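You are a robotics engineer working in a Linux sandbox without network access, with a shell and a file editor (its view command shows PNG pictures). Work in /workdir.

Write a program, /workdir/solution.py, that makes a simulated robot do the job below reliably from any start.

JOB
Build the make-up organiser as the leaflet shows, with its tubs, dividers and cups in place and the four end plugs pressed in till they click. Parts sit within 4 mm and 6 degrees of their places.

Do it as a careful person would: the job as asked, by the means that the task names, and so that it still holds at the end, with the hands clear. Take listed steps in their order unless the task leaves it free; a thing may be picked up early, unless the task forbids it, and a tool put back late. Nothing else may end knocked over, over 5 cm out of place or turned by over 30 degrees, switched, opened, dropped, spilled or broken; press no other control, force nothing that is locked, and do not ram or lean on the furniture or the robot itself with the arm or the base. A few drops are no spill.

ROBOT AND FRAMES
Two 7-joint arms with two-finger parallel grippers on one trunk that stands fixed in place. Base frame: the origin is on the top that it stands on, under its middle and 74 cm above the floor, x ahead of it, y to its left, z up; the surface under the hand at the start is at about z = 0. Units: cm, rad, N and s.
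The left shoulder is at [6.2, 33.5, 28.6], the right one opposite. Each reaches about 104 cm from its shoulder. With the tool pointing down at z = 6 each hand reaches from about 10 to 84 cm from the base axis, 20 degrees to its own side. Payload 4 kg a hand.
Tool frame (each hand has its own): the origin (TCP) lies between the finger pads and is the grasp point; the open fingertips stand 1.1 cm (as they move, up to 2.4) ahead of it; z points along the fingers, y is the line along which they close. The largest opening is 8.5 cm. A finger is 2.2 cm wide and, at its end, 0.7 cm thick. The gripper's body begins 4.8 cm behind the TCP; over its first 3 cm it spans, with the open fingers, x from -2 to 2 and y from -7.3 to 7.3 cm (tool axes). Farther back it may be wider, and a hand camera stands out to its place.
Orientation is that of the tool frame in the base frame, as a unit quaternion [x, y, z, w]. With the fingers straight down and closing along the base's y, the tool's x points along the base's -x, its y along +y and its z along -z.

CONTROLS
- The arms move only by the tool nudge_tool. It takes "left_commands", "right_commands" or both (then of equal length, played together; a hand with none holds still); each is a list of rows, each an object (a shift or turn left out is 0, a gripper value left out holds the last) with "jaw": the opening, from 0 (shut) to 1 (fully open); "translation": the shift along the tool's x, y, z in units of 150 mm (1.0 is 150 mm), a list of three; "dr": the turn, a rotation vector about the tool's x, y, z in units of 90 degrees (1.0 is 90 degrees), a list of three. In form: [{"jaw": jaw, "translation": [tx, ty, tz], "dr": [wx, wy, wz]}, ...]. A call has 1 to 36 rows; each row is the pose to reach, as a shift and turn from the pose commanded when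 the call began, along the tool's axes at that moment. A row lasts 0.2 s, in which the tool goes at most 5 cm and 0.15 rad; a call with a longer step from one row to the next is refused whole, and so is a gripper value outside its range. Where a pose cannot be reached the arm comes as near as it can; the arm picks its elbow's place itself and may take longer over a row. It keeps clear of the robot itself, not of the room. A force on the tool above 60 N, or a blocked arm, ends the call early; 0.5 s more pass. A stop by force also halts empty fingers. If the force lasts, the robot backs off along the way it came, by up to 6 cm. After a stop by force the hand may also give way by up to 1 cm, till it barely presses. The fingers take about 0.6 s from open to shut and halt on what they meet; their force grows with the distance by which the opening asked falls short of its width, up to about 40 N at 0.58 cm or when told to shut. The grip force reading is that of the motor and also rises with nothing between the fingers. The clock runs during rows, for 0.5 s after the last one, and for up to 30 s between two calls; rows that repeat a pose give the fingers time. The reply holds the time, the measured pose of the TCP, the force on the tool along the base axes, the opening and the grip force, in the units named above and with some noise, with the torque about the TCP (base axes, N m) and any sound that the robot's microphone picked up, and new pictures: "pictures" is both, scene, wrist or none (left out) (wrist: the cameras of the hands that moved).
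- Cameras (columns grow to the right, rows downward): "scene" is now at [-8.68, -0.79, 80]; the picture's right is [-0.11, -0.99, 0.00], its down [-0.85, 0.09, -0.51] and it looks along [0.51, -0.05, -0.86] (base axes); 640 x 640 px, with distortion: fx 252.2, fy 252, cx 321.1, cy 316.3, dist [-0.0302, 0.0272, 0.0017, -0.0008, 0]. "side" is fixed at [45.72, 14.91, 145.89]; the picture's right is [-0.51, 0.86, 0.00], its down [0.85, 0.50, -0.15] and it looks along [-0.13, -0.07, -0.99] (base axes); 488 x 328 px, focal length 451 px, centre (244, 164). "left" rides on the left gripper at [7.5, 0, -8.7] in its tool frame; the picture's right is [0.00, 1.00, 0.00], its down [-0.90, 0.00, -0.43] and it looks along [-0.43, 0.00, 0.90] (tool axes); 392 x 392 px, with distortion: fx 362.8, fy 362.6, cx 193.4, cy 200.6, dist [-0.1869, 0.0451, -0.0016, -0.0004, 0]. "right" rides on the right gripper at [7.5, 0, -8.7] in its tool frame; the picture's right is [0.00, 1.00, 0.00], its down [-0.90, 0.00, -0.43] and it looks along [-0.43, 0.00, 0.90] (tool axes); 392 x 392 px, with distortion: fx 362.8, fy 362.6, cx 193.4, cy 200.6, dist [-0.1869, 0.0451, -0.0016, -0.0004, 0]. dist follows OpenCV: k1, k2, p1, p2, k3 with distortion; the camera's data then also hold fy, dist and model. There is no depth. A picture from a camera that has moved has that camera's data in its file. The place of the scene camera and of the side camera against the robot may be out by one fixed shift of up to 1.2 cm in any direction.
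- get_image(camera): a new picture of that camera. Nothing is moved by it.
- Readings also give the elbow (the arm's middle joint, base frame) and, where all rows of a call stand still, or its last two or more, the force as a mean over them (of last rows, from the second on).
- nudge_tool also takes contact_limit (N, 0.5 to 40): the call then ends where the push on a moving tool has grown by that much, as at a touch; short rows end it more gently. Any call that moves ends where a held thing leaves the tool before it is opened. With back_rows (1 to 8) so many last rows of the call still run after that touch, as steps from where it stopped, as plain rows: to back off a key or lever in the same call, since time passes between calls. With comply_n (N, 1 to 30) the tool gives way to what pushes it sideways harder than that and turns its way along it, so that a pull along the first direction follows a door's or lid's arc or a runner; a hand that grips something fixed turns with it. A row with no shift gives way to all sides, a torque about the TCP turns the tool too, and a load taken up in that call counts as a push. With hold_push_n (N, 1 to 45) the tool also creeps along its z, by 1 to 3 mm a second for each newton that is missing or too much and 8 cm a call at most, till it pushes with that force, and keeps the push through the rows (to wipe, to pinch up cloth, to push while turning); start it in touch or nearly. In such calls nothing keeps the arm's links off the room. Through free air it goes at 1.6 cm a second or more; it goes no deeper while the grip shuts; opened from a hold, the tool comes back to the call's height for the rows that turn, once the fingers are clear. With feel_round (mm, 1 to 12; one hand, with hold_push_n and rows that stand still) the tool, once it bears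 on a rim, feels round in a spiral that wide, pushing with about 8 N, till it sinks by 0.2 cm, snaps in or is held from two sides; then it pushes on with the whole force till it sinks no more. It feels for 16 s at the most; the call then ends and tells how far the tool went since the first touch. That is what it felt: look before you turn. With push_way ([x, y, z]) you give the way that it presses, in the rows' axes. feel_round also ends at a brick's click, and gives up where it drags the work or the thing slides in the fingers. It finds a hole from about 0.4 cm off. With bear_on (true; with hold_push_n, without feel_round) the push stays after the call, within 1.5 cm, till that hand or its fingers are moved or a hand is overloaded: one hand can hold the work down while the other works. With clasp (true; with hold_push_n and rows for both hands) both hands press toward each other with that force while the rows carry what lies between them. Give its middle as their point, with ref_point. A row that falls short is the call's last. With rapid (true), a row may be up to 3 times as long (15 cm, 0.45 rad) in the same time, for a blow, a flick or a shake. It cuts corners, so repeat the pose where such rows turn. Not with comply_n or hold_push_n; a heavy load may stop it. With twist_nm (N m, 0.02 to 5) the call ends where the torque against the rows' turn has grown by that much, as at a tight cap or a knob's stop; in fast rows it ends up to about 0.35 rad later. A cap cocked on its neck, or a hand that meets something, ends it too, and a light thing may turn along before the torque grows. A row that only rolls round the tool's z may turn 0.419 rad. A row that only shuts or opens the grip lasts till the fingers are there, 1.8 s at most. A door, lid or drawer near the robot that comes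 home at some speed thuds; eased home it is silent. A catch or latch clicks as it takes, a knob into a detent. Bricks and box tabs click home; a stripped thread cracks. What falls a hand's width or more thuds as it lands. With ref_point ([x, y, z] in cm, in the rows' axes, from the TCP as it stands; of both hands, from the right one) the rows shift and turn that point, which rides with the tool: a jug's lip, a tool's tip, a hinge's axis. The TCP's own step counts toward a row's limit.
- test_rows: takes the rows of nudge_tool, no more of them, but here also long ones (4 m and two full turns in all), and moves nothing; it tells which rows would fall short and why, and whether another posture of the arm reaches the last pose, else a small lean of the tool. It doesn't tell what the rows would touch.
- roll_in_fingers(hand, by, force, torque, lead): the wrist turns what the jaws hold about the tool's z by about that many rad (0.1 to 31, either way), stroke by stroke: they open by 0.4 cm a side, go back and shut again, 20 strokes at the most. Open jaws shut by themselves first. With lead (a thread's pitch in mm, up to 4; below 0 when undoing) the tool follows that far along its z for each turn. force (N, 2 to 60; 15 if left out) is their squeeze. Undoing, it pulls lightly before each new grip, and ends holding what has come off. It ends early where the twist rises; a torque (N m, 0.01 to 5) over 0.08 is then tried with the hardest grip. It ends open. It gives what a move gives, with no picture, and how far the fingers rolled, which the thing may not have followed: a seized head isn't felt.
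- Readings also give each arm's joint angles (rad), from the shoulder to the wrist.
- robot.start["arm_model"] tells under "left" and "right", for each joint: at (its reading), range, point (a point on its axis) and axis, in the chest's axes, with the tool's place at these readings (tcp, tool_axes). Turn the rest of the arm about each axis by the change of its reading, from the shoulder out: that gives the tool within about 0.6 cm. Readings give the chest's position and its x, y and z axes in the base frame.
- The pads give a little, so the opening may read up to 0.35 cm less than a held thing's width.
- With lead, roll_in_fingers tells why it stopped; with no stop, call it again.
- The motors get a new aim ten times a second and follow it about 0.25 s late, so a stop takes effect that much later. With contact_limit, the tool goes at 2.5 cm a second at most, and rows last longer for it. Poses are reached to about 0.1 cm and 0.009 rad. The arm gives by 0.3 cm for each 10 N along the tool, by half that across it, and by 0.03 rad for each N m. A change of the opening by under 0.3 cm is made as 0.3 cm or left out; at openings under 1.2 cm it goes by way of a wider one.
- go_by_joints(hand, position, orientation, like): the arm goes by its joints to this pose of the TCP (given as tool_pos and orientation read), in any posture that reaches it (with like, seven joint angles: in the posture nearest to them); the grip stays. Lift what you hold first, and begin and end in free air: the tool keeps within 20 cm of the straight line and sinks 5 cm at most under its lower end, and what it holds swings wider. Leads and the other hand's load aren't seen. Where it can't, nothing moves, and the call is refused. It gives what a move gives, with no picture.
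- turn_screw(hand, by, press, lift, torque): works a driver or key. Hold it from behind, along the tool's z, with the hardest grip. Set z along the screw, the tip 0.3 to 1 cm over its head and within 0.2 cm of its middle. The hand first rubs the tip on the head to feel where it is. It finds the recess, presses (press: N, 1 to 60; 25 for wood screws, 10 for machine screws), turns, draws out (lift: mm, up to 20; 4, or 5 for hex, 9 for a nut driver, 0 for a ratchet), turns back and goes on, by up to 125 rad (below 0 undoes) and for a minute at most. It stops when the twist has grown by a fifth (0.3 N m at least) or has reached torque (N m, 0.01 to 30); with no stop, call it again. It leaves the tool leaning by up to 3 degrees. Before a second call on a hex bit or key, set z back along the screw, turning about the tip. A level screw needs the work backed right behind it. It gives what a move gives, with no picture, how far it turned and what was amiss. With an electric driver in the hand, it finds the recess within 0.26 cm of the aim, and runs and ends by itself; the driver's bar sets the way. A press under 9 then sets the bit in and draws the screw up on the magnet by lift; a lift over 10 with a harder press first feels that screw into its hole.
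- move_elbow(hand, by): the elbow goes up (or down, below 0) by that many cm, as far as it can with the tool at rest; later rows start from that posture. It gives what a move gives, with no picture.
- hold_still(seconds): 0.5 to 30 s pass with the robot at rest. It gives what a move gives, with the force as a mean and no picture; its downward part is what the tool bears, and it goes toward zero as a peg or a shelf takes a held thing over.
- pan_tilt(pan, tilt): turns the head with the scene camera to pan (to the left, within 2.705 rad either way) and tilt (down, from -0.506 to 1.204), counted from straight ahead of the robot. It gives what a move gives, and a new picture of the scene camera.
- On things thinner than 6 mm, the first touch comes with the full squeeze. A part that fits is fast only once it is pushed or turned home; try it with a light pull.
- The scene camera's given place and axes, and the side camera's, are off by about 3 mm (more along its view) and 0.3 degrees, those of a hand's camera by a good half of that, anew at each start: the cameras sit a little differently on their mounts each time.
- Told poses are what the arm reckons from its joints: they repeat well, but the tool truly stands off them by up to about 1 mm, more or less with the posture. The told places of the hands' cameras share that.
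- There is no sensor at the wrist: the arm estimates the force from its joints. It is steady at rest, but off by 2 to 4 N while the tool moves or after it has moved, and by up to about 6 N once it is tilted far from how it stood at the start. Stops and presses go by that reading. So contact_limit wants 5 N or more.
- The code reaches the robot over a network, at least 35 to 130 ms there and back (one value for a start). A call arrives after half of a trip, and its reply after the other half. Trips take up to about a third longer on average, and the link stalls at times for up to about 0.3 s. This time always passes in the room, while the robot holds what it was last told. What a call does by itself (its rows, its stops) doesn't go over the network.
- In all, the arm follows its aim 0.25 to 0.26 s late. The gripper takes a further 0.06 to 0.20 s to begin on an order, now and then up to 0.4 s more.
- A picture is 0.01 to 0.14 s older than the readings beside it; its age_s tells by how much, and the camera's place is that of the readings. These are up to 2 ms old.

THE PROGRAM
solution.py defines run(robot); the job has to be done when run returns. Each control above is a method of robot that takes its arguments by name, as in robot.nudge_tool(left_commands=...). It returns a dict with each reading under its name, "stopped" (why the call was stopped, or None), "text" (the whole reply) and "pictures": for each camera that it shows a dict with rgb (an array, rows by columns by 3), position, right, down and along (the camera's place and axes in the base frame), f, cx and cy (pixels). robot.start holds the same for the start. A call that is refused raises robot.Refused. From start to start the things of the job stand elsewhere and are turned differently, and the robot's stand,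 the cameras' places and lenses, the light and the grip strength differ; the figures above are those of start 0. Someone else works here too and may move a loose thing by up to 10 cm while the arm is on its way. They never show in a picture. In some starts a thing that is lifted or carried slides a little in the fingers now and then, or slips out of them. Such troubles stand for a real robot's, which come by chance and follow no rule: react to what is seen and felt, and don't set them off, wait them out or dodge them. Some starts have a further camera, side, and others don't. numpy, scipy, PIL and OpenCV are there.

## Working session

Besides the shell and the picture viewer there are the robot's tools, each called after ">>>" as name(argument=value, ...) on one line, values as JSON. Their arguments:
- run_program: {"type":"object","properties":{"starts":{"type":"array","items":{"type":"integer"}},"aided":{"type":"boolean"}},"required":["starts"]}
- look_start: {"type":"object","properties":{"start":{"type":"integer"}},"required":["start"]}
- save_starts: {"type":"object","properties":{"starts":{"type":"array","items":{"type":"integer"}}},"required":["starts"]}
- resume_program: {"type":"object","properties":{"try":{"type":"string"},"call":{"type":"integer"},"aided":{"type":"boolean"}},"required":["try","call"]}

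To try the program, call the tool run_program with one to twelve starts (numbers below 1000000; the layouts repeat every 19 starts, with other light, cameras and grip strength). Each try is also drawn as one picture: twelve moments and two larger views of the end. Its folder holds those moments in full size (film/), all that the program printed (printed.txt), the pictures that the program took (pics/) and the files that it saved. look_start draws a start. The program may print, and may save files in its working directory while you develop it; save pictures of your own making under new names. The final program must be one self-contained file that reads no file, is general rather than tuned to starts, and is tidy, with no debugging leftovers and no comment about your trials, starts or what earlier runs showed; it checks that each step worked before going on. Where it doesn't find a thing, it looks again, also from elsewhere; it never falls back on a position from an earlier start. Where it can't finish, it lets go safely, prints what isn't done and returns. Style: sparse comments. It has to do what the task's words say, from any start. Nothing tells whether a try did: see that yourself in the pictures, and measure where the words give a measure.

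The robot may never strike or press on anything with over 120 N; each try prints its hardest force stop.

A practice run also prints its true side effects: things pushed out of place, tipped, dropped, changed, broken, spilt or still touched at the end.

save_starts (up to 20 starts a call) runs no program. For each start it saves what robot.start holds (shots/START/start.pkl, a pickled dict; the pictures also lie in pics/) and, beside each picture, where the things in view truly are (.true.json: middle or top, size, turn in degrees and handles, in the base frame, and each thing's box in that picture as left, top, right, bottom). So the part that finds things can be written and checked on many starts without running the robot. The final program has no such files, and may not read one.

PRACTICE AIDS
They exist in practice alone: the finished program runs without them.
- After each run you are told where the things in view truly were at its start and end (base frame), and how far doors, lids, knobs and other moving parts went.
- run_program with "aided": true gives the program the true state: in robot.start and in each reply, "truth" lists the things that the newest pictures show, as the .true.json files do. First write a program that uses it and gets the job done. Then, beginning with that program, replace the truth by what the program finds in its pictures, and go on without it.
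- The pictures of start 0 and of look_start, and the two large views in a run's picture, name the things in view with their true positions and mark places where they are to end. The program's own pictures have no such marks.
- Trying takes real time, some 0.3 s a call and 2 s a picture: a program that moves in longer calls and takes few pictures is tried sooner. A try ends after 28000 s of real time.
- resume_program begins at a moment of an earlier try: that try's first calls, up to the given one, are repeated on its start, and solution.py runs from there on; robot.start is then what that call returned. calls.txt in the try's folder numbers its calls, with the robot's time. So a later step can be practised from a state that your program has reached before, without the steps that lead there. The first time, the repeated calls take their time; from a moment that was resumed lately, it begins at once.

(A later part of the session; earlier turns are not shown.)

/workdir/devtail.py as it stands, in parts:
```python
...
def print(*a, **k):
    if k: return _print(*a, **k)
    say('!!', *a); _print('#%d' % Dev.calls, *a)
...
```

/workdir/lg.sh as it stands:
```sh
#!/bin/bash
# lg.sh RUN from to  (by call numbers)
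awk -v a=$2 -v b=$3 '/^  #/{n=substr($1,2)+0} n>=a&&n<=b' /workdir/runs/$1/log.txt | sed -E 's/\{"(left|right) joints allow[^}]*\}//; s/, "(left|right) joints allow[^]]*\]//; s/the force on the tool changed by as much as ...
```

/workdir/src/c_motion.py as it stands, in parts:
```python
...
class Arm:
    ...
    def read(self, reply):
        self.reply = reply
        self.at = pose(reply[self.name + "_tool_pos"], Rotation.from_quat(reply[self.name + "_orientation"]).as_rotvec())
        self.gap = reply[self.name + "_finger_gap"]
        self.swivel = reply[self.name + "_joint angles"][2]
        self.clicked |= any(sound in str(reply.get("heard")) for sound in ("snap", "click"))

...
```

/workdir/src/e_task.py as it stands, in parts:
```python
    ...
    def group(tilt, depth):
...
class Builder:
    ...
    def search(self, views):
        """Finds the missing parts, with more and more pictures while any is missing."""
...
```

>>> run_program(starts=[43,44,45,46,47,48,49,51,52,54,57,58])

```text
start 43: the program ran to its end; ended at 1097 s after 371 calls; force stops 0; side effects: none; picture: runs/034_start43/film.png
truly, at the start (base frame, cm): rack base middle [36.4, 3.9, 1.3], turned 14.0 degrees; grooved shelf middle [49.4, 46.3, 2.0], turned 20.0 degrees; ringed shelf middle [44.8, -37.5, 2.0], turned 100.0 degrees; rack post middle [27.9, 36.1, 4.8], turned -89.0 degrees; rack post middle [27.8, 40.9, 4.8], turned -89.0 degrees; rack post middle [33.5, 36.1, 4.8], turned -89.0 degrees; rack post middle [33.4, 40.9, 4.8], turned -89.0 degrees; little tub middle [30.6, 47.5, 2.5], turned -89.0 degrees; brush cup middle [45.8, 24.4, 3.5], turned -10.0 degrees; shelf divider middle [30.7, 30.3, 2.6], turned -89.0 degrees; rack post middle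 [27.2, -27.4, 4.8], turned -93.0 degrees; rack post middle [26.9, -32.2, 4.8], turned -93.0 degrees; rack post middle [32.8, -27.7, 4.8], turned -93.0 degrees; rack post middle [32.5, -32.5, 4.8], turned -93.0 degrees; little tub middle [29.4, -39.0, 2.5], turned -93.0 degrees; brush cup middle [48.1, -16.5, 3.5], turned -93.0 degrees
truly, at the end (base frame, cm): rack base middle [36.4, 4.0, 1.3], turned 14.0 degrees; grooved shelf middle [36.5, 4.0, 9.6], turned 14.0 degrees; ringed shelf middle [36.5, 4.0, 18.5], turned -165.0 degrees; rack post middle [25.7, 6.6, 13.9], turned -175.0 degrees; rack post middle [47.3, 1.3, 13.9], turned 58.0 degrees; rack post middle [44.7, 11.5, 5.1], turned 94.0 degrees; rack post middle [44.7, 11.6, 13.9], turned 78.0 degrees; little tub middle [32.5, 3.1, 2.8], turned -166.0 degrees; brush cup middle [40.6, 5.0, 21.6], turned 132.0 degrees; shelf divider middle [33.2, 3.0, 11.8], turned -166.0 degrees; rack post middle [28.3, -3.6, 5.1], turned -180.0 degrees; rack post middle [28.3, -3.6, 13.9], turned -141.0 degrees; rack post middle [47.3, 1.3, 5.1], turned 142.0 degrees; rack post middle [25.6, 6.7, 5.1], turned -131.0 degrees; little tub middle [40.5, 5.1, 2.8], turned 14.0 degrees; brush cup middle [32.4, 2.9, 21.6], turned -148.0 degrees
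#371 The organiser is built.
#371 calls 371 real 1484 s

start 44: the program ran to its end; ended at 1138 s after 375 calls; force stops 0; side effects: none; picture: runs/034_start44/film.png
truly, at the start (base frame, cm): rack base middle [33.6, 5.8, 1.3], turned -89.0 degrees; grooved shelf middle [40.9, 44.1, 2.0], turned 118.0 degrees; ringed shelf middle [35.0, -35.7, 2.0], turned -93.0 degrees; rack post middle [17.4, 37.1, 4.8], turned -92.0 degrees; rack post middle [17.6, 41.9, 4.8], turned -92.0 degrees; rack post middle [23.0, 36.9, 4.8], turned -92.0 degrees; rack post middle [23.2, 41.7, 4.8], turned -92.0 degrees; little tub middle [20.7, 48.4, 2.5], turned -92.0 degrees; brush cup middle [37.2, 24.3, 3.5], turned -92.0 degrees; shelf divider middle [20.0, 31.2, 2.6], turned -92.0 degrees; rack post middle [18.2, -26.3, 4.8], turned -90.0 degrees; rack post middle [18.2, -31.1, 4.8], turned -90.0 degrees; rack post middle [23.8, -26.3, 4.8], turned -90.0 degrees; rack post middle [23.8, -31.1, 4.8], turned -90.0 degrees; little tub middle [21.0, -37.7, 2.5], turned -90.0 degrees; brush cup middle [38.5, -14.3, 3.5], turned -90.0 degrees
truly, at the end (base frame, cm): rack base middle [33.6, 5.7, 1.3], turned -89.0 degrees; grooved shelf middle [33.6, 5.7, 9.6], turned 92.0 degrees; ringed shelf middle [33.7, 5.7, 18.5], turned -88.0 degrees; rack post middle [28.6, -4.3, 13.9], turned -97.0 degrees; rack post middle [38.7, 15.6, 13.9], turned 92.0 degrees; rack post middle [38.6, 15.6, 5.1], turned 94.0 degrees; rack post middle [28.1, 15.3, 13.9], turned 156.0 degrees; little tub middle [33.5, 9.7, 2.8], turned 91.0 degrees; brush cup middle [33.6, 9.8, 21.6], turned 117.0 degrees; shelf divider middle [33.5, 9.1, 11.8], turned -88.0 degrees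; rack post middle [39.2, -4.0, 5.1], turned -42.0 degrees; rack post middle [39.2, -4.0, 13.9], turned 172.0 degrees; rack post middle [28.0, 15.3, 5.1], turned 177.0 degrees; rack post middle [28.6, -4.3, 5.1], turned -136.0 degrees; little tub middle [33.8, 1.6, 2.8], turned -89.0 degrees; brush cup middle [33.7, 1.5, 21.6], turned -111.0 degrees
#375 The organiser is built.
#375 calls 375 real 1569 s

start 45: the program ran to its end; ended at 1287 s after 423 calls; force stops 0; side effects: none; picture: runs/034_start45/film.png
truly, at the start (base frame, cm): rack base middle [33.2, 9.4, 1.3], turned -98.0 degrees; grooved shelf middle [45.7, 46.5, 2.2], turned -90.0 degrees; ringed shelf middle [47.9, -31.1, 2.0], turned 127.0 degrees; rack post middle [28.2, 42.3, 4.8], turned -90.0 degrees; rack post middle [28.2, 47.1, 4.8], turned -90.0 degrees; rack post middle [33.8, 42.3, 4.8], turned -90.0 degrees; rack post middle [33.8, 47.1, 4.8], turned -90.0 degrees; little tub middle [31.0, 53.7, 2.5], turned -90.0 degrees; brush cup middle [48.5, 30.3, 3.5], turned -90.0 degrees; shelf divider middle [31.0, 36.5, 2.6], turned -90.0 degrees; rack post middle [26.3, -21.3, 4.8], turned -97.0 degrees; rack post middle [25.7, -26.1, 4.8], turned -97.0 degrees; rack post middle [31.8, -22.0, 4.8], turned -97.0 degrees; rack post middle [31.2, -26.8, 4.8], turned -97.0 degrees; little tub middle [27.6, -33.0, 2.5], turned -97.0 degrees; brush cup middle [44.3, -10.7, 3.5], turned -36.0 degrees
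truly, at the end (base frame, cm): rack base middle [33.3, 9.4, 1.3], turned -98.0 degrees; grooved shelf middle [33.3, 9.4, 9.6], turned -98.0 degrees; ringed shelf middle [33.4, 9.4, 18.5], turned 82.0 degrees; rack post middle [37.2, -1.0, 5.1], turned 102.0 degrees; rack post middle [26.7, 0.5, 13.9], turned 157.0 degrees; rack post middle [26.7, 0.5, 5.1], turned -132.0 degrees; rack post middle [40.0, 18.4, 13.9], turned 140.0 degrees; little tub middle [34.0, 13.5, 2.8], turned -98.0 degrees; brush cup middle [32.8, 5.2, 21.6], turned -122.0 degrees; shelf divider middle [33.9, 12.8, 11.8], turned -98.0 degrees; rack post middle [40.0, 18.4, 5.1], turned 117.0 degrees; rack post middle [37.2, -1.0, 13.9], turned 153.0 degrees; rack post middle [29.5, 19.9, 5.1], turned 151.0 degrees; rack post middle [29.5, 19.9, 13.9], turned -138.0 degrees; little tub middle [32.8, 5.2, 2.8], turned -98.0 degrees; brush cup middle [34.0, 13.6, 21.6], turned 26.0 degrees
#378 Trouble: the part slipped out of the fingers.
#423 The organiser is built.
#423 calls 423 real 1717 s

start 46: the program ran to its end; ended at 1228 s after 398 calls; force stops 0; side effects: none; picture: runs/034_start46/film.png
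truly, at the start (base frame, cm): rack base middle [24.3, -2.8, 1.3], turned 145.0 degrees; grooved shelf middle [43.5, 33.9, 2.0], turned -17.0 degrees; ringed shelf middle [40.0, -49.4, 2.0], turned -127.0 degrees; rack post middle [18.2, 27.3, 4.8], turned -90.0 degrees; rack post middle [18.2, 32.1, 4.8], turned -90.0 degrees; rack post middle [23.8, 27.3, 4.8], turned -90.0 degrees; rack post middle [23.8, 32.1, 4.8], turned -90.0 degrees; little tub middle [21.0, 38.7, 2.5], turned -90.0 degrees; brush cup middle [38.5, 15.3, 3.5], turned -90.0 degrees; shelf divider middle [21.0, 21.5, 2.6], turned -90.0 degrees; rack post middle [18.2, -36.3, 4.8], turned -90.0 degrees; rack post middle [18.2, -41.1, 4.8], turned -90.0 degrees; rack post middle [23.8, -36.3, 4.8], turned -90.0 degrees; rack post middle [23.8, -41.1, 4.8], turned -90.0 degrees; little tub middle [21.0, -47.7, 2.5], turned -90.0 degrees; brush cup middle [34.1, -26.6, 3.5], turned 28.0 degrees
truly, at the end (base frame, cm): rack base middle [24.3, -2.9, 1.3], turned 145.0 degrees; grooved shelf middle [24.4, -2.9, 9.6], turned -35.0 degrees; ringed shelf middle [24.4, -2.9, 18.5], turned -35.0 degrees; rack post middle [29.3, -12.9, 5.1], turned -17.0 degrees; rack post middle [35.5, -4.2, 13.9], turned -38.0 degrees; rack post middle [13.3, -1.6, 5.1], turned -56.0 degrees; rack post middle [19.4, 7.1, 5.1], turned -146.0 degrees; little tub middle [21.0, -0.6, 2.8], turned 146.0 degrees; brush cup middle [27.9, -5.3, 21.6], turned -14.0 degrees; shelf divider middle [27.2, -4.8, 11.8], turned -35.0 degrees; rack post middle [19.4, 7.1, 13.9], turned -53.0 degrees; rack post middle [13.3, -1.6, 13.9], turned -72.0 degrees; little tub middle [27.7, -5.2, 2.8], turned -35.0 degrees; brush cup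 middle [21.0, -0.4, 21.6], turned -42.0 degrees; shelf divider middle [21.6, -0.9, 11.8], turned -35.0 degrees; end plug middle [19.5, 7.1, 20.2], turned -55.0 degrees
#69 Trouble: the part slipped out of the fingers.
#350 Trouble: the cup isn't where it was.
#398 The organiser is built.
#398 calls 398 real 1621 s

start 47: the program ran to its end; ended at 1248 s after 408 calls; force stops 0; side effects: none; picture: runs/034_start47/film.png
truly, at the start (base frame, cm): rack base middle [35.6, 5.6, 1.3], turned 158.0 degrees; grooved shelf middle [46.8, 37.7, 2.0], turned -177.0 degrees; ringed shelf middle [46.1, -30.0, 2.0], turned -34.0 degrees; rack post middle [23.2, 37.3, 4.8], turned -90.0 degrees; rack post middle [23.2, 42.1, 4.8], turned -90.0 degrees; rack post middle [28.8, 37.3, 4.8], turned -90.0 degrees; rack post middle [28.8, 42.1, 4.8], turned -90.0 degrees; little tub middle [26.0, 48.7, 2.5], turned -90.0 degrees; brush cup middle [43.5, 25.3, 3.5], turned -90.0 degrees; shelf divider middle [26.0, 31.5, 2.6], turned -90.0 degrees; rack post middle [23.2, -26.3, 4.8], turned -90.0 degrees; rack post middle [23.2, -31.1, 4.8], turned -90.0 degrees; rack post middle [28.8, -26.3, 4.8], turned -90.0 degrees; rack post middle [28.8, -31.1, 4.8], turned -90.0 degrees; little tub middle [26.0, -37.7, 2.5], turned -90.0 degrees; brush cup middle [43.5, -14.3, 3.5], turned -90.0 degrees
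truly, at the end (base frame, cm): rack base middle [35.7, 5.5, 1.3], turned 157.0 degrees; grooved shelf middle [35.7, 5.4, 9.6], turned 157.0 degrees; ringed shelf middle [35.8, 5.4, 18.5], turned -23.0 degrees; rack post middle [42.7, -3.3, 13.9], turned -69.0 degrees; rack post middle [28.8, 14.2, 13.9], turned -161.0 degrees; rack post middle [46.8, 6.5, 5.1], turned 61.0 degrees; rack post middle [24.7, 4.4, 13.9], turned -162.0 degrees; little tub middle [39.6, 3.7, 2.8], turned 157.0 degrees; brush cup middle [31.9, 7.0, 21.6], turned 26.0 degrees; shelf divider middle [38.9, 4.1, 11.8], turned -23.0 degrees; rack post middle [42.7, -3.2, 5.1], turned 154.0 degrees; rack post middle [46.8, 6.5, 13.9], turned -174.0 degrees; rack post middle [24.6, 4.4, 5.1], turned -157.0 degrees; rack post middle [28.8, 14.2, 5.1], turned -155.0 degrees; little tub middle [32.0, 7.1, 2.8], turned -23.0 degrees; brush cup middle [39.7, 3.8, 21.6], turned 129.0 degrees
#273 Trouble: the plug isn't where it was.
#408 The organiser is built.
#408 calls 408 real 1659 s

start 48: the program ran to its end; ended at 1388 s after 467 calls; force stops 0; side effects: none; picture: runs/034_start48/film.png
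truly, at the start (base frame, cm): rack base middle [35.9, 6.9, 1.3], turned -1.0 degrees; grooved shelf middle [44.2, 41.0, 2.0], turned -82.0 degrees; ringed shelf middle [43.6, -37.2, 2.0], turned -8.0 degrees; rack post middle [20.0, 32.1, 4.8], turned -91.0 degrees; rack post middle [20.1, 36.9, 4.8], turned -91.0 degrees; rack post middle [25.6, 32.0, 4.8], turned -91.0 degrees; rack post middle [25.7, 36.8, 4.8], turned -91.0 degrees; little tub middle [23.0, 43.4, 2.5], turned -91.0 degrees; brush cup middle [40.1, 19.7, 3.5], turned -91.0 degrees; shelf divider middle [22.7, 26.2, 2.6], turned -91.0 degrees; rack post middle [22.4, -29.9, 4.8], turned -93.0 degrees; rack post middle [22.2, -34.7, 4.8], turned -93.0 degrees; rack post middle [28.0, -30.1, 4.8], turned -93.0 degrees; rack post middle [27.8, -34.9, 4.8], turned -93.0 degrees; little tub middle [24.7, -41.4, 2.5], turned -93.0 degrees; brush cup middle [39.1, -20.4, 3.5], turned -152.0 degrees
truly, at the end (base frame, cm): rack base middle [35.9, 6.9, 1.3], turned -1.0 degrees; grooved shelf middle [36.0, 7.0, 9.6], turned 179.0 degrees; ringed shelf middle [36.0, 7.0, 18.5], turned 179.0 degrees; rack post middle [26.1, 1.8, 13.9], turned -69.0 degrees; rack post middle [26.2, 12.4, 13.9], turned -142.0 degrees; rack post middle [26.1, 1.8, 5.1], turned -121.0 degrees; rack post middle [45.8, 12.2, 13.9], turned 106.0 degrees; little tub middle [40.1, 6.8, 2.8], turned 179.0 degrees; brush cup middle [31.7, 7.0, 21.6], turned 26.0 degrees; shelf divider middle [39.4, 6.9, 11.8], turned 179.0 degrees; rack post middle [26.2, 12.4, 5.1], turned -166.0 degrees; rack post middle [45.8, 12.1, 5.1], turned 18.0 degrees; little tub middle [31.9, 7.1, 2.8], turned -1.0 degrees; brush cup middle [40.2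, 7.0, 21.6], turned -77.0 degrees; shelf divider middle [32.6, 7.1, 11.8], turned -1.0 degrees; end plug middle [26.2, 12.4, 20.4], turned -1.0 degrees
#286 Trouble: the plug isn't where it was.
#467 The organiser is built.
#467 calls 467 real 1727 s

start 49: the program ran to its end; ended at 1051 s after 350 calls; force stops 0; side effects: none; picture: runs/034_start49/film.png
truly, at the start (base frame, cm): rack base middle [28.5, -1.4, 1.3], turned 145.0 degrees; grooved shelf middle [43.3, 37.3, 2.0], turned -85.0 degrees; ringed shelf middle [46.4, -38.1, 2.0], turned 170.0 degrees; rack post middle [19.1, 31.0, 4.8], turned -85.0 degrees; rack post middle [18.6, 35.8, 4.8], turned -85.0 degrees; rack post middle [24.6, 31.5, 4.8], turned -85.0 degrees; rack post middle [24.2, 36.3, 4.8], turned -85.0 degrees; little tub middle [20.8, 42.6, 2.5], turned -85.0 degrees; brush cup middle [39.2, 20.8, 3.5], turned -115.0 degrees; shelf divider middle [22.4, 25.5, 2.6], turned -85.0 degrees; rack post middle [22.0, -33.3, 4.8], turned -90.0 degrees; rack post middle [22.0, -38.1, 4.8], turned -90.0 degrees; rack post middle [27.6, -33.3, 4.8], turned -90.0 degrees; rack post middle [27.6, -38.1, 4.8], turned -90.0 degrees; little tub middle [24.8, -44.7, 2.5], turned -90.0 degrees; brush cup middle [42.3, -21.3, 3.5], turned -90.0 degrees
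truly, at the end (base frame, cm): rack base middle [28.6, -1.4, 1.3], turned 145.0 degrees; grooved shelf middle [28.6, -1.4, 9.6], turned -34.0 degrees; ringed shelf middle [28.7, -1.4, 18.5], turned 146.0 degrees; rack post middle [33.7, -11.4, 13.9], turned -20.0 degrees; rack post middle [39.7, -2.6, 13.9], turned -62.0 degrees; rack post middle [17.6, -0.3, 5.1], turned -71.0 degrees; rack post middle [39.7, -2.6, 5.1], turned 107.0 degrees; little tub middle [25.3, 0.8, 2.8], turned 145.0 degrees; brush cup middle [32.1, -3.9, 21.6], turned 10.0 degrees; shelf divider middle [31.5, -3.3, 11.8], turned -35.0 degrees; rack post middle [17.6, -0.3, 13.9], turned -159.0 degrees; rack post middle [23.6, 8.5, 13.9], turned -99.0 degrees; rack post middle [23.6, 8.5, 5.1], turned -178.0 degrees; rack post middle [33.7, -11.4, 5.1], turned -107.0 degrees; little tub middle [32.1, -3.8, 2.8], turned -35.0 degrees; brush cup middle [25.2, 1.0, 21.6], turned -86.0 degrees
#350 The organiser is built.
#350 calls 350 real 1507 s

start 51: the program ran to its end; ended at 1748 s after 558 calls; force stops 0; side effects: none; picture: runs/034_start51/film.png
truly, at the start (base frame, cm): rack base middle [44.3, 7.8, 1.3], turned -83.0 degrees; grooved shelf middle [52.1, 40.4, 2.0], turned -93.0 degrees; ringed shelf middle [45.9, -38.5, 2.0], turned -2.0 degrees; rack post middle [28.2, 37.3, 4.8], turned -90.0 degrees; rack post middle [28.2, 42.1, 4.8], turned -90.0 degrees; rack post middle [33.8, 37.3, 4.8], turned -90.0 degrees; rack post middle [33.8, 42.1, 4.8], turned -90.0 degrees; little tub middle [31.0, 48.7, 2.5], turned -90.0 degrees; brush cup middle [48.5, 25.3, 3.5], turned -90.0 degrees; shelf divider middle [31.0, 31.5, 2.6], turned -90.0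 degrees; rack post middle [25.9, -24.3, 4.8], turned -98.0 degrees; rack post middle [25.3, -29.0, 4.8], turned -98.0 degrees; rack post middle [31.5, -25.0, 4.8], turned -98.0 degrees; rack post middle [30.8, -29.8, 4.8], turned -98.0 degrees; little tub middle [27.1, -35.9, 2.5], turned -98.0 degrees; brush cup middle [44.6, -15.2, 3.5], turned 73.0 degrees
truly, at the end (base frame, cm): rack base middle [44.1, 7.8, 1.3], turned -83.0 degrees; grooved shelf middle [44.2, 7.8, 9.6], turned -83.0 degrees; ringed shelf middle [44.2, 7.8, 18.5], turned -83.0 degrees; rack post middle [50.7, -1.2, 13.9], turned 88.0 degrees; rack post middle [40.2, -2.6, 13.9], turned 138.0 degrees; rack post middle [40.1, -2.6, 5.1], turned 56.0 degrees; rack post middle [50.7, -1.2, 5.1], turned 117.0 degrees; little tub middle [43.7, 11.9, 2.8], turned 97.0 degrees; brush cup middle [43.7, 12.0, 21.6], turned 102.0 degrees; shelf divider middle [44.7, 4.4, 11.8], turned -83.0 degrees; rack post middle [48.2, 18.2, 5.1], turned 151.0 degrees; rack post middle [48.2, 18.2, 13.9], turned 43.0 degrees; rack post middle [37.7, 16.9, 5.1], turned 165.0 degrees; rack post middle [37.7, 16.9, 13.9], turned 99.0 degrees; little tub middle [44.7, 3.8, 2.8], turned 97.0 degrees; brush cup middle [44.7, 3.6, 21.6], turned -120.0 degrees
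#330 Trouble: the part slipped out of the fingers.
#431 Trouble: the plug isn't where it was.
#558 The organiser is built.
#558 calls 558 real 2153 s

start 52: the program ran to its end; ended at 1216 s after 415 calls; force stops 0; side effects: none; picture: runs/034_start52/film.png
truly, at the start (base frame, cm): rack base middle [43.5, 5.5, 1.3], turned -90.0 degrees; grooved shelf middle [50.8, 41.5, 2.0], turned -179.0 degrees; ringed shelf middle [53.4, -29.4, 2.0], turned -9.0 degrees; rack post middle [28.2, 37.3, 4.8], turned -90.0 degrees; rack post middle [28.2, 42.1, 4.8], turned -90.0 degrees; rack post middle [33.8, 37.3, 4.8], turned -90.0 degrees; rack post middle [33.8, 42.1, 4.8], turned -90.0 degrees; little tub middle [31.0, 48.7, 2.5], turned -90.0 degrees; brush cup middle [43.6, 26.4, 3.5], turned -17.0 degrees; shelf divider middle [31.0, 31.5, 2.6], turned -90.0 degrees; rack post middle [26.8, -24.4, 4.8], turned -95.0 degrees; rack post middle [26.4, -29.1, 4.8], turned -95.0 degrees; rack post middle [32.4, -24.8, 4.8], turned -95.0 degrees; rack post middle [32.0, -29.6, 4.8], turned -95.0 degrees; little tub middle [28.6, -35.9, 2.5], turned -95.0 degrees; brush cup middle [47.7, -16.6, 3.5], turned 169.0 degrees
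truly, at the end (base frame, cm): rack base middle [43.4, 5.6, 1.3], turned -90.0 degrees; grooved shelf middle [43.5, 5.6, 9.6], turned -90.0 degrees; ringed shelf middle [43.5, 5.6, 18.5], turned 90.0 degrees; rack post middle [48.8, -4.2, 5.1], turned 167.0 degrees; rack post middle [48.7, 15.4, 13.9], turned -82.0 degrees; rack post middle [48.7, 15.4, 5.1], turned -168.0 degrees; rack post middle [38.2, -4.3, 5.1], turned 179.0 degrees; little tub middle [43.6, 1.5, 2.8], turned -90.0 degrees; brush cup middle [43.5, 9.8, 21.6], turned 180.0 degrees; shelf divider middle [43.5, 9.0, 11.8], turned -90.0 degrees; rack post middle [38.2, -4.3, 13.9], turned 147.0 degrees; rack post middle [38.1, 15.3, 5.1], turned 147.0 degrees; rack post middle [38.1, 15.3, 13.9], turned 99.0 degrees; little tub middle [43.3, 9.7, 2.8], turned 90.0 degrees; brush cup middle [43.5, 1.4, 21.6], turned 142.0 degrees; shelf divider middle [43.4, 2.2, 11.8], turned 90.0 degrees
#415 The organiser is built.
#415 calls 415 real 1630 s

start 54: the program ran to its end; ended at 1143 s after 388 calls; force stops 0; side effects: none; picture: runs/034_start54/film.png
truly, at the start (base frame, cm): rack base middle [38.0, -4.3, 1.3], turned 45.0 degrees; grooved shelf middle [47.2, 32.5, 2.0], turned -160.0 degrees; ringed shelf middle [52.9, -43.2, 2.0], turned 173.0 degrees; rack post middle [24.8, 27.1, 4.8], turned -91.0 degrees; rack post middle [24.9, 31.9, 4.8], turned -91.0 degrees; rack post middle [30.4, 27.0, 4.8], turned -91.0 degrees; rack post middle [30.5, 31.8, 4.8], turned -91.0 degrees; little tub middle [27.8, 38.4, 2.5], turned -91.0 degrees; brush cup middle [46.5, 14.5, 3.5], turned -136.0 degrees; shelf divider middle [27.6, 21.2, 2.6], turned -91.0 degrees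; rack post middle [28.2, -36.3, 4.8], turned -90.0 degrees; rack post middle [28.2, -41.1, 4.8], turned -90.0 degrees; rack post middle [33.8, -36.3, 4.8], turned -90.0 degrees; rack post middle [33.8, -41.1, 4.8], turned -90.0 degrees; little tub middle [31.0, -47.7, 2.5], turned -90.0 degrees; brush cup middle [44.2, -26.2, 3.5], turned 130.0 degrees
truly, at the end (base frame, cm): rack base middle [37.9, -4.3, 1.3], turned 45.0 degrees; grooved shelf middle [37.9, -4.3, 9.6], turned -135.0 degrees; ringed shelf middle [38.0, -4.3, 18.5], turned -135.0 degrees; rack post middle [27.3, -7.5, 13.9], turned -46.0 degrees; rack post middle [34.8, -15.0, 13.9], turned -6.0 degrees; rack post middle [41.2, 6.4, 5.1], turned -133.0 degrees; rack post middle [41.1, 6.4, 13.9], turned 105.0 degrees; little tub middle [35.0, -7.3, 2.8], turned 45.0 degrees; brush cup middle [41.0, -1.4, 21.6], turned -147.0 degrees; shelf divider middle [35.6, -6.8, 11.8], turned -135.0 degrees; rack post middle [34.7, -15.0, 5.1], turned 177.0 degrees; rack post middle [48.6, -1.1, 13.9], turned 87.0 degrees; rack post middle [48.6, -1.1, 5.1], turned 48.0 degrees; rack post middle [27.2, -7.4, 5.1], turned 5.0 degrees; little tub middle [40.9, -1.2, 2.8], turned 45.0 degrees; brush cup middle [35.0, -7.2, 21.6], turned -136.0 degrees
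#388 The organiser is built.
#388 calls 388 real 1557 s

start 57: the program ran to its end; ended at 1072 s after 370 calls; force stops 0; side effects: none; picture: runs/034_start57/film.png
truly, at the start (base frame, cm): rack base middle [31.6, -8.3, 1.3], turned 10.0 degrees; grooved shelf middle [51.6, 29.5, 2.0], turned -8.0 degrees; ringed shelf middle [45.4, -40.7, 2.2], turned -94.0 degrees; rack post middle [27.5, 22.1, 4.8], turned -90.0 degrees; rack post middle [27.5, 26.9, 4.8], turned -90.0 degrees; rack post middle [33.1, 22.2, 4.8], turned -90.0 degrees; rack post middle [33.1, 27.0, 4.8], turned -90.0 degrees; little tub middle [30.2, 33.6, 2.5], turned -90.0 degrees; brush cup middle [47.9, 10.3, 3.5], turned -90.0 degrees; shelf divider middle [30.3, 16.4, 2.6], turned -90.0 degrees; rack post middle [27.3, -35.2, 4.8], turned -93.0 degrees; rack post middle [27.0, -40.0, 4.8], turned -93.0 degrees; rack post middle [32.9, -35.5, 4.8], turned -93.0 degrees; rack post middle [32.6, -40.3, 4.8], turned -93.0 degrees; little tub middle [29.4, -46.8, 2.5], turned -94.0 degrees; brush cup middle [48.3, -24.5, 3.5], turned -94.0 degrees
truly, at the end (base frame, cm): rack base middle [31.8, -8.4, 1.3], turned 10.0 degrees; grooved shelf middle [31.8, -8.4, 9.6], turned -170.0 degrees; ringed shelf middle [31.9, -8.4, 18.5], turned 10.0 degrees; rack post middle [21.3, -4.8, 5.1], turned -75.0 degrees; rack post middle [42.4, -11.9, 13.9], turned -26.0 degrees; rack post middle [42.4, -12.0, 5.1], turned 156.0 degrees; rack post middle [23.1, -15.3, 5.1], turned -87.0 degrees; little tub middle [35.8, -7.8, 2.8], turned -170.0 degrees; brush cup middle [27.8, -9.1, 21.6], turned -143.0 degrees; shelf divider middle [35.2, -7.8, 11.8], turned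 -170.0 degrees; rack post middle [23.1, -15.3, 13.9], turned -87.0 degrees; rack post middle [21.3, -4.8, 13.9], turned -40.0 degrees; rack post middle [40.6, -1.5, 5.1], turned 167.0 degrees; rack post middle [40.6, -1.5, 13.9], turned 39.0 degrees; little tub middle [27.8, -9.0, 2.8], turned -170.0 degrees; brush cup middle [36.0, -7.6, 21.6], turned 109.0 degrees
#370 The organiser is built.
#370 calls 370 real 1559 s

start 58: the program ran to its end; ended at 1150 s after 398 calls; force stops 0; side effects: none; picture: runs/034_start58/film.png
truly, at the start (base frame, cm): rack base middle [40.4, 9.2, 1.3], turned -84.0 degrees; grooved shelf middle [40.7, 46.5, 2.2], turned -90.0 degrees; ringed shelf middle [40.7, -25.5, 2.2], turned -90.0 degrees; rack post middle [23.2, 42.3, 4.8], turned -90.0 degrees; rack post middle [23.2, 47.1, 4.8], turned -90.0 degrees; rack post middle [28.8, 42.3, 4.8], turned -90.0 degrees; rack post middle [28.8, 47.1, 4.8], turned -90.0 degrees; little tub middle [26.0, 53.7, 2.5], turned -90.0 degrees; brush cup middle [45.2, 29.4, 3.5], turned 176.0 degrees; shelf divider middle [26.0, 36.5, 2.6], turned -90.0 degrees; rack post middle [23.2, -21.3, 4.8], turned -90.0 degrees; rack post middle [23.2, -26.1, 4.8], turned -90.0 degrees; rack post middle [28.8, -21.3, 4.8], turned -90.0 degrees; rack post middle [28.8, -26.1, 4.8], turned -90.0 degrees; little tub middle [26.0, -32.7, 2.5], turned -90.0 degrees; brush cup middle [43.5, -9.3, 3.5], turned -90.0 degrees
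truly, at the end (base frame, cm): rack base middle [40.3, 9.2, 1.3], turned -85.0 degrees; grooved shelf middle [40.4, 9.2, 9.6], turned -85.0 degrees; ringed shelf middle [40.4, 9.2, 18.5], turned 95.0 degrees; rack post middle [36.0, -1.1, 13.9], turned -43.0 degrees; rack post middle [44.7, 19.4, 13.9], turned -35.0 degrees; rack post middle [34.1, 18.4, 5.1], turned 128.0 degrees; rack post middle [34.2, 18.4, 13.9], turned 157.0 degrees; little tub middle [40.6, 4.9, 2.8], turned 95.0 degrees; brush cup middle [40.9, 5.0, 21.6], turned 32.0 degrees; shelf divider middle [40.7, 5.9, 11.8], turned 95.0 degrees; rack post middle [36.0, -1.1, 5.1], turned 162.0 degrees; rack post middle [46.6, -0.1, 13.9], turned 157.0 degrees; rack post middle [44.7, 19.4, 5.1], turned 146.0 degrees; rack post middle [46.5, -0.1, 5.1], turned 24.0 degrees; little tub middle [39.8, 13.4, 2.8], turned 95.0 degrees; brush cup middle [40.0, 13.4, 21.6], turned 126.0 degrees
#398 The organiser is built.
#398 calls 398 real 1573 s
```

```bash
cd /workdir && ls runs | tail -14 && for s in 43 44 45 46 47 48 49 51 52 54 57 58; do echo -n "$s: "; grep -E 'pressed' runs/034_start$s/log.txt | sed -E 's/ +/ /g; s/pressed//' | tr '\n' ' '; echo; done; ./lg.sh 034_start48 270 440 150 | grep -vE '^ #|fit[0-9]' | head -90
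```

```text
032_start38
033_start33
034_start43
034_start44
034_start45
034_start46
034_start47
034_start48
034_start49
034_start51
034_start52
034_start54
034_start57
034_start58
43:   [ 0.1 0.1 -0.1] True   [ 0.13 0.08 -0.11] True   [ 0.11 -0.17 -0.13] True   [ 0.1 -0.23 -0.12] True 
44:   [ 0.16 0.23 -0.12] True   [ 0.24 -0.16 -0.12] True   [ 0.27 -0.27 -0.13] True   [ 0.08 -0.22 -0.1 ] True 
45:   [ 0.18 0.2 -0.13] True   [ 0.1 -0.04 -0.01] True   [ 0.08 -0.25 -0.12] True   [ 0.3 0.13 -0.14] True 
46:   [ 0.06 -0.15 -0.09] True   [ 0.06 -0.2 -0.12] True   [ 0.22 0.3 -0.18] True   [ 0.09 0.27 -0.12] True 
47:   [ 0.03 0.17 -0.07] True   [ 0.06 0.18 -0.09] True   [ 0.08 -0.18 -0.12] True   [ 0.17 -0.03 -0.1 ] True 
48:   [ 0.07 0.32 -0.14] True   [ 0.15 -0.15 -0.07] True   [ 0.01 -0.07 0.12] True   [ 0.07 0.1 -0.11] True 
49:   [ 0.04 0.22 -0.18] True   [ 0.13 -0.2 -0.14] True   [ 0.03 -0.18 -0.1 ] True   [ 0.13 0.05 -0.21] True 
51:   [ 0.22 0.21 -0.11] True   [ 0.09 -0.19 -0.13] True   [ 0.13 -0.14 -0.12] True   [ 0.23 -0.13 -0.11] True 
52:   [ 0.11 0.21 -0.14] True   [ 0.38 -0.08 -0.15] True   [ 0.12 0.13 -0.14] True   [ 0.18 -0.23 -0.15] True 
54:   [ 0.04 0.35 -0.14] True   [ 0.16 0.16 -0.09] True   [ 0.09 -0.22 -0.1 ] True   [ 0.15 -0.31 -0.11] True 
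57:   [ 0.16 0.3 -0.12] True   [ 0.11 -0.32 -0.13] True   [ 0.02 -0.16 -0.1 ] True   [ 0.1 0.18 -0.09] True 
58:   [ 0.18 0.26 -0.04] True   [ 0.26 -0.18 -0.1 ] True   [ 0.32 -0.26 -0.12] True   [ 0.12 -0.32 -0.13] True 
 pushed [.12 .12 -.01]
 seated [.03 . -.07] .8
== plug after call 280
 job right plu78[30.2 -16.7 1.9] tilt 15 in part 15 open 3.8 pick
 locate [-.03 .04 -.01] [30.2 -16.66 .58] .88
 locate [-.01 . -.02] [30.19 -16.66 .57] .3
!! Trouble: the plug isn't where it was.
== recover after call 286
 found v289-303 on None: DOUBT plu54[24.7 -21.4 1.8]/90 plu50[24.6 -21.4 1.7]/180 plu48[24.7 -21.4 1.7] plu42[24.7 -21.7 1.7]/68 MISSING ['plug']
 found v307-313 on None: plu66[24.7 -21.4 1.8]/90 DOUBT MISSING []
== plug after call 313
 job right plu75[24.7 -18. 1.9] tilt 25 in part 25 open 3.8 pick
 locate [-. -.01 -.01] [24.66 -17.99 .57] .7
 locate [. -.02 -.03] [24.66 -18.01 .54] .59
 grip [.6 -.1 .01 .01 .16] [.08 -.05 -.01]
 pushed [.1 .03 .48]
 seated [.05 -.01 .57] .77
 pressed [.07 .32 -.14] True
== plug after call 333
 job left plu78[30.6 19.9 1.9] tilt 25 in part 25 open 3.8 pick
 locate [. .02 -.01] [30.63 19.95 .61] .78
 locate [-.02 -.03 -.05] [30.61 19.92 .56] .72
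 grip [.62 -.06 -.08 -.01 .1 ] [-.05 -.07 -.02]
 pushed [.08 -.18 .42]
 seated [.02 .01 .52] .79
 pressed [.15 -.15 -.07] True
== plug after call 355
 job left plu80[23.8 21.9 1.9] tilt 25 in part 25 open 3.8 pick
 locate [-.04 .01 -.01] [23.74 21.86 .59] .85
 locate [-.03 -.03 -.04] [23.72 21.83 .56] .83
 grip [.6 .33 -.11 -.06 .02] [-.05 -.02 -.02]
 pushed [.05 -.04 .16]
 seated [.02 .01 .25] .83
 pressed [.01 -.07 .12] True
== plug after call 369
 job left plu66[24.7 -21.4 1.8]/90 tilt 0 in part 90 open 4.2 pull_out
 locate [.12 -.11 . ] [25.94 -20.84 1.82] .63
 locate [-.01 . .01] [25.94 -20.84 1.83] .69
 grip [.61 .59 .05 -.08 -.03] [.07 -.06 -.04]
 found v388-394 on None: plu65[34.1 -8.4 1.3]/90 DOUBT MISSING []
== plug after call 394
 job right plu65[34.1 -8.4 1.3]/90 tilt -30 in part 60 open 3.8 pick
 locate [.05 .02 -. ] [32.95 -8.03 1.31] .62
 locate [.01 .02 .01] [32.96 -8.01 1.32] .64
 grip [.48 -.12 -.13 .17 .2 ] [-.02 . .01]
 pushed [.02 .05 .45]
 seated [-.11 .01 .45] .7
 pressed [.07 .1 -.11] True
== cup after call 422
 job right cup73[39. -20.3 3.5] tilt 15 in part 15 open 6.3 pick
 locate [-.04 -.06 . ] [38.94 -20.4 .52] .84
 locate [. .01 .04] [38.94 -20.4 .56] .81
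 grip [.78 .41 .17 .29 .28] [. -.03 -. ]
 pushed [.1 .05 .02]
 seated [.06 .02 .09] .79
== cup after call 436
 job left cup76[40.1 19.8 3.6] tilt 25 in part 25 open 6.3 pick
```

View /workdir/runs/034_start48/film.png

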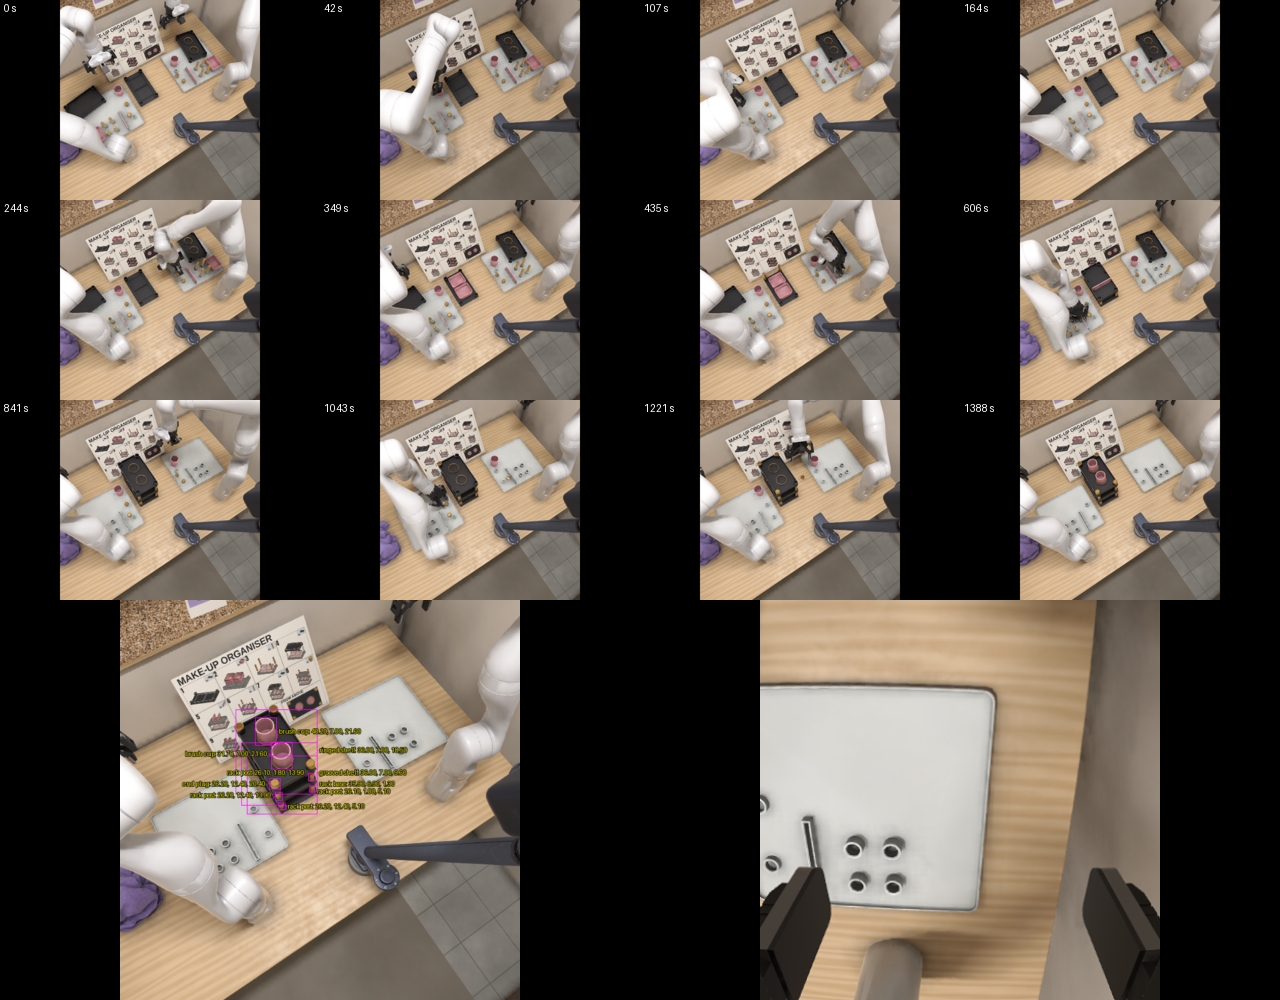

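```bash
cd /workdir && ./lg.sh 034_start48 359 369 210; echo; grep -h -c -E "snap|click" runs/034_start*/log.txt | tr '\n' ' '; echo; grep -h -o -E "'heard': [^}]*" runs/03[14]_start*/log.txt | sed -E 's/[0-9.]+/N/g' | sort | uniq -c; echo; ./lg.sh 034_start48 349 355 210
```

```text
 #359 1088/1390s l n3 at [24.69 22.2 4.42] F [1. -. -3.] gap 2.48 q3 .0 
 #360 1089/1392s l n4 at [24.64 22.21 6.65] F [1. -1. -3.] gap 2.48 q3 .1 
 #361 1094/1400s l n19 at [27.18 12.66 25.25] F [. . .] gap 2.48 q3 -.0 
 fit75 check_grip v[361] d [-.03 -. .04] r [-.2 -.4 .1] s .60 at [26.15 12.38 21.35]
 grip [.6 .33 -.11 -.06 .02] [-.05 -.02 -.02]
 fit76 measure_stack v[361] d [. -.04 . ] r [. . -.2] s .81 at [35.95 6.93 16.8 ]
 #362 1098/1410s l n18 {lim10} at [27.31 12.55 23.3 ] F [1. 1. -1.] gap 2.48 q3 -.0 {"row 16: touch"}
 #363 1099/1414s l n5 {'hold_push_n': 10} at [27.31 12.58 23.06] F [1. 1. 8.] gap 2.48 q3 -.0 
 pushed [.05 -.04 .16]
 #364 1101/1419s l n3 at [27.3 12.57 23.11] F [1. -1. -2.] gap 3.76 q3 -.0 
 #365 1102/1420s l n3 at [27.3 12.6 25.03] F [2. . -3.] gap 3.76 q3 -.0 
 #366 1104/1422s l n6 at [25.04 12.06 28.2 ] F [2. . -1.] gap 8.51 q3 -.0 
 fit77 measure_stack v[366] d [.02 -.02 . ] r [. . .2] s .87 at [35.97 6.9 16.8 ]
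 fit78 measure_seated v[366] d [.02 .01 .25] r [-.2 1.6 -. ] s .83 at [26.21 12.33 19.25]
 seated [.02 .01 .25] .83
 #367 1107/1425s l n7 at [26.2 12.26 26.08] F [1. . .] gap .00 q3 -.1 
 #368 1111/1430s l n15 {lim6} at [26.24 12.25 24.01] F [-. . 1.] gap .00 q3 -.1 {"row 13: touch", 'heard': 'snap'}
 pressed [.01 -.07 .12] True
 #369 1112/1433s l n4 at [26.25 12.36 27.52] F [1. -1. -2.] gap .00 q3 -.1 
== plug after call 369
 job left plu66[24.7 -21.4 1.8]/90 tilt 0 in part 90 open 4.2 pull_out

4 4 4 4 4 4 4 4 4 4 4 4 
     87 'heard': 'snap'
      1 'heard': 'thud'

 #349 1064/1359s l n1 at [46.27 2.31 25.33] F [2. 1. -2.] gap 3.76 q3 .1 
 #350 1066/1361s l n6 at [45.04 .59 28.19] F [1. . -2.] gap 8.51 q3 .1 
 fit73 measure_stack v[350] d [.04 -.04 . ] r [-. -. -.1] s .89 at [35.95 6.97 16.8 ]
 fit74 measure_seated v[350] d [.02 .01 .52] r [-.2 .1 . ] s .79 at [45.7 1.56 19.52]
 seated [.02 .01 .52] .79
 #351 1069/1364s l n7 at [45.64 1.54 26.01] F [. -1. .] gap .00 q3 .2 
 #352 1072/1369s l n14 {lim6} at [45.7 1.48 24.35] F [2. -1. 2.] gap .00 q3 .2 {"row 12: touch"}
 #353 1074/1373s l n5 {'hold_push_n': 22} at [45.84 1.41 23.82] F [-1. . 19.] gap .00 q3 .2 {'heard': 'snap'}
 pressed [.15 -.15 -.07] True
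 #354 1075/1377s l n4 at [45.69 1.51 26.23] F [. -2. -2.] gap .00 q3 .2 
 #355 1076/1378s l n2 at [45.88 1.34 27.39] F [-. . -1.] gap .00 q3 .2 
== plug after call 355
 job left plu80[23.8 21.9 1.9] tilt 25 in part 25 open 3.8 pick
```

```bash
cd /workdir && python - <<'E'
import re,glob
for f in sorted(glob.glob('runs/03[14]_start*/log.txt'))+sorted(glob.glob('runs/019_start*/log.txt')):
    t=open(f).read(); out=[]
    for blk in t.split('== ')[1:]:
        if 'pressed' not in blk: continue
        L=blk.split('\n'); h=[i for i,l in enumerate(L) if 'heard' in l]
        ip=[i for i,l in enumerate(L) if 'pushed' in l]; ie=[i for i,l in enumerate(L) if 'pressed' in l][0]
        z=lambda l: re.search(r'\[(.*?)\]',l).group(1).split()[2]
        where=[(re.search(r"hold_push_n': (\d+)",L[i]) or re.search(r"(contact)_limit",L[i]) or re.search('(n)',L[i])).group(1) for i in h]
        out.append('%s>%s %s'%(z(L[ip[-1]]) if ip else '-',z(L[ie]),'+'.join(where) or 'SILENT'))
    print(f[5:16],' | '.join(out).replace('0.','.'))
E
```

```text
031_start30 .36>-.1 22 | .48>-.03 22 | .5>-.15 34 | .42>-.08 22
031_start31 .62>-.12 34 | .5>-.07 22 | .49>-.06 22
031_start32 .51>-.1 34 | .52>-.07 22 | .5>-.11 34 | .53>-.09 22
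031_start33 .47>-.09 34 | .55>-.14 34 | .39>-.1 22
031_start34 .47>-.12 34 | .43>-.15 34 | .34>-.1 22 | .41>-.1 22
031_start35 
031_start37 .56>-.07 22 | .41>-.09 22 | .4>-.06 22 | .51>-.13 34
031_start38 .56>.1 22 | .38>-.15 22 | .58>-.15 34 | .49>-.1 22
031_start39 
031_start40 .54>-.12 34 | .5>-.08 22 | .49>-.08 22 | .53>-.1 34
031_start41 .39>-.12 22 | .4>-.12 22 | .57>-.13 34 | .53>-.14 34
031_start42 .42>-.09 22 | .37>-.07 22 | .37>-.1 22 | .53>-.09 34
034_start43 .42>-.1 22 | .53>-.11 22 | .55>-.13 34 | .32>-.12 22
034_start44 .31>-.12 22 | .43>-.12 34 | .54>-.13 34 | .43>-.1 22
034_start45 .49>-.13 34 | .53>-.01 22 | .56>-.12 34 | .43>-.14 34
034_start46 .52>-.09 22 | .36>-.12 22 | .53>-.18 34 | .52>-.12 34
034_start47 .53>-.07 22 | .43>-.09 22 | .35>-.12 22 | .36>-.1 22
034_start48 .48>-.14 34 | .42>-.07 22 | .16>.12 contact | .45>-.11 22
034_start49 .43>-.18 22 | .48>-.14 34 | .33>-.1 22 | .39>-.21 22
034_start51 .49>-.11 34 | .36>-.13 22 | .39>-.12 22 | .55>-.11 34
034_start52 .37>-.14 22 | .53>-.15 34 | .39>-.14 22 | .52>-.15 34
034_start54 .57>-.14 34 | .45>-.09 22 | .53>-.1 34 | .53>-.11 34
034_start57 .56>-.12 34 | .53>-.13 34 | .39>-.1 22 | .42>-.09 22
034_start58 .54>-.04 34 | .54>-.1 34 | .5>-.12 34 | .47>-.13 34
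019_start19 .46>-.07 22 | .44>-.1 22 | .52>-.11 34 | .53>-.11 34
019_start20 .39>-.06 22 | .43>-.1 22
019_start21 
019_start22 
019_start23 
019_start24 .41>-.06 22 | .56>-.11 34 | .22>-.09 22 | ->-.11 22
019_start25 .41>-.15 34 | .44>-.1 34 | .58>-.08 34 | .43>-.12 34
019_start26 
019_start27 
019_start28 .46>-.06 22 | .58>-.1 34 | .55>-.12 34 | .42>-.09 22
019_start29 .51>-.14 34 | .45>-.08 34 | .55>-.13 34 | .54>-.08 34
019_start36 .55>-.12 34 | .51>-.1 22 | .49>-.11 22 | .62>-.13 34
```

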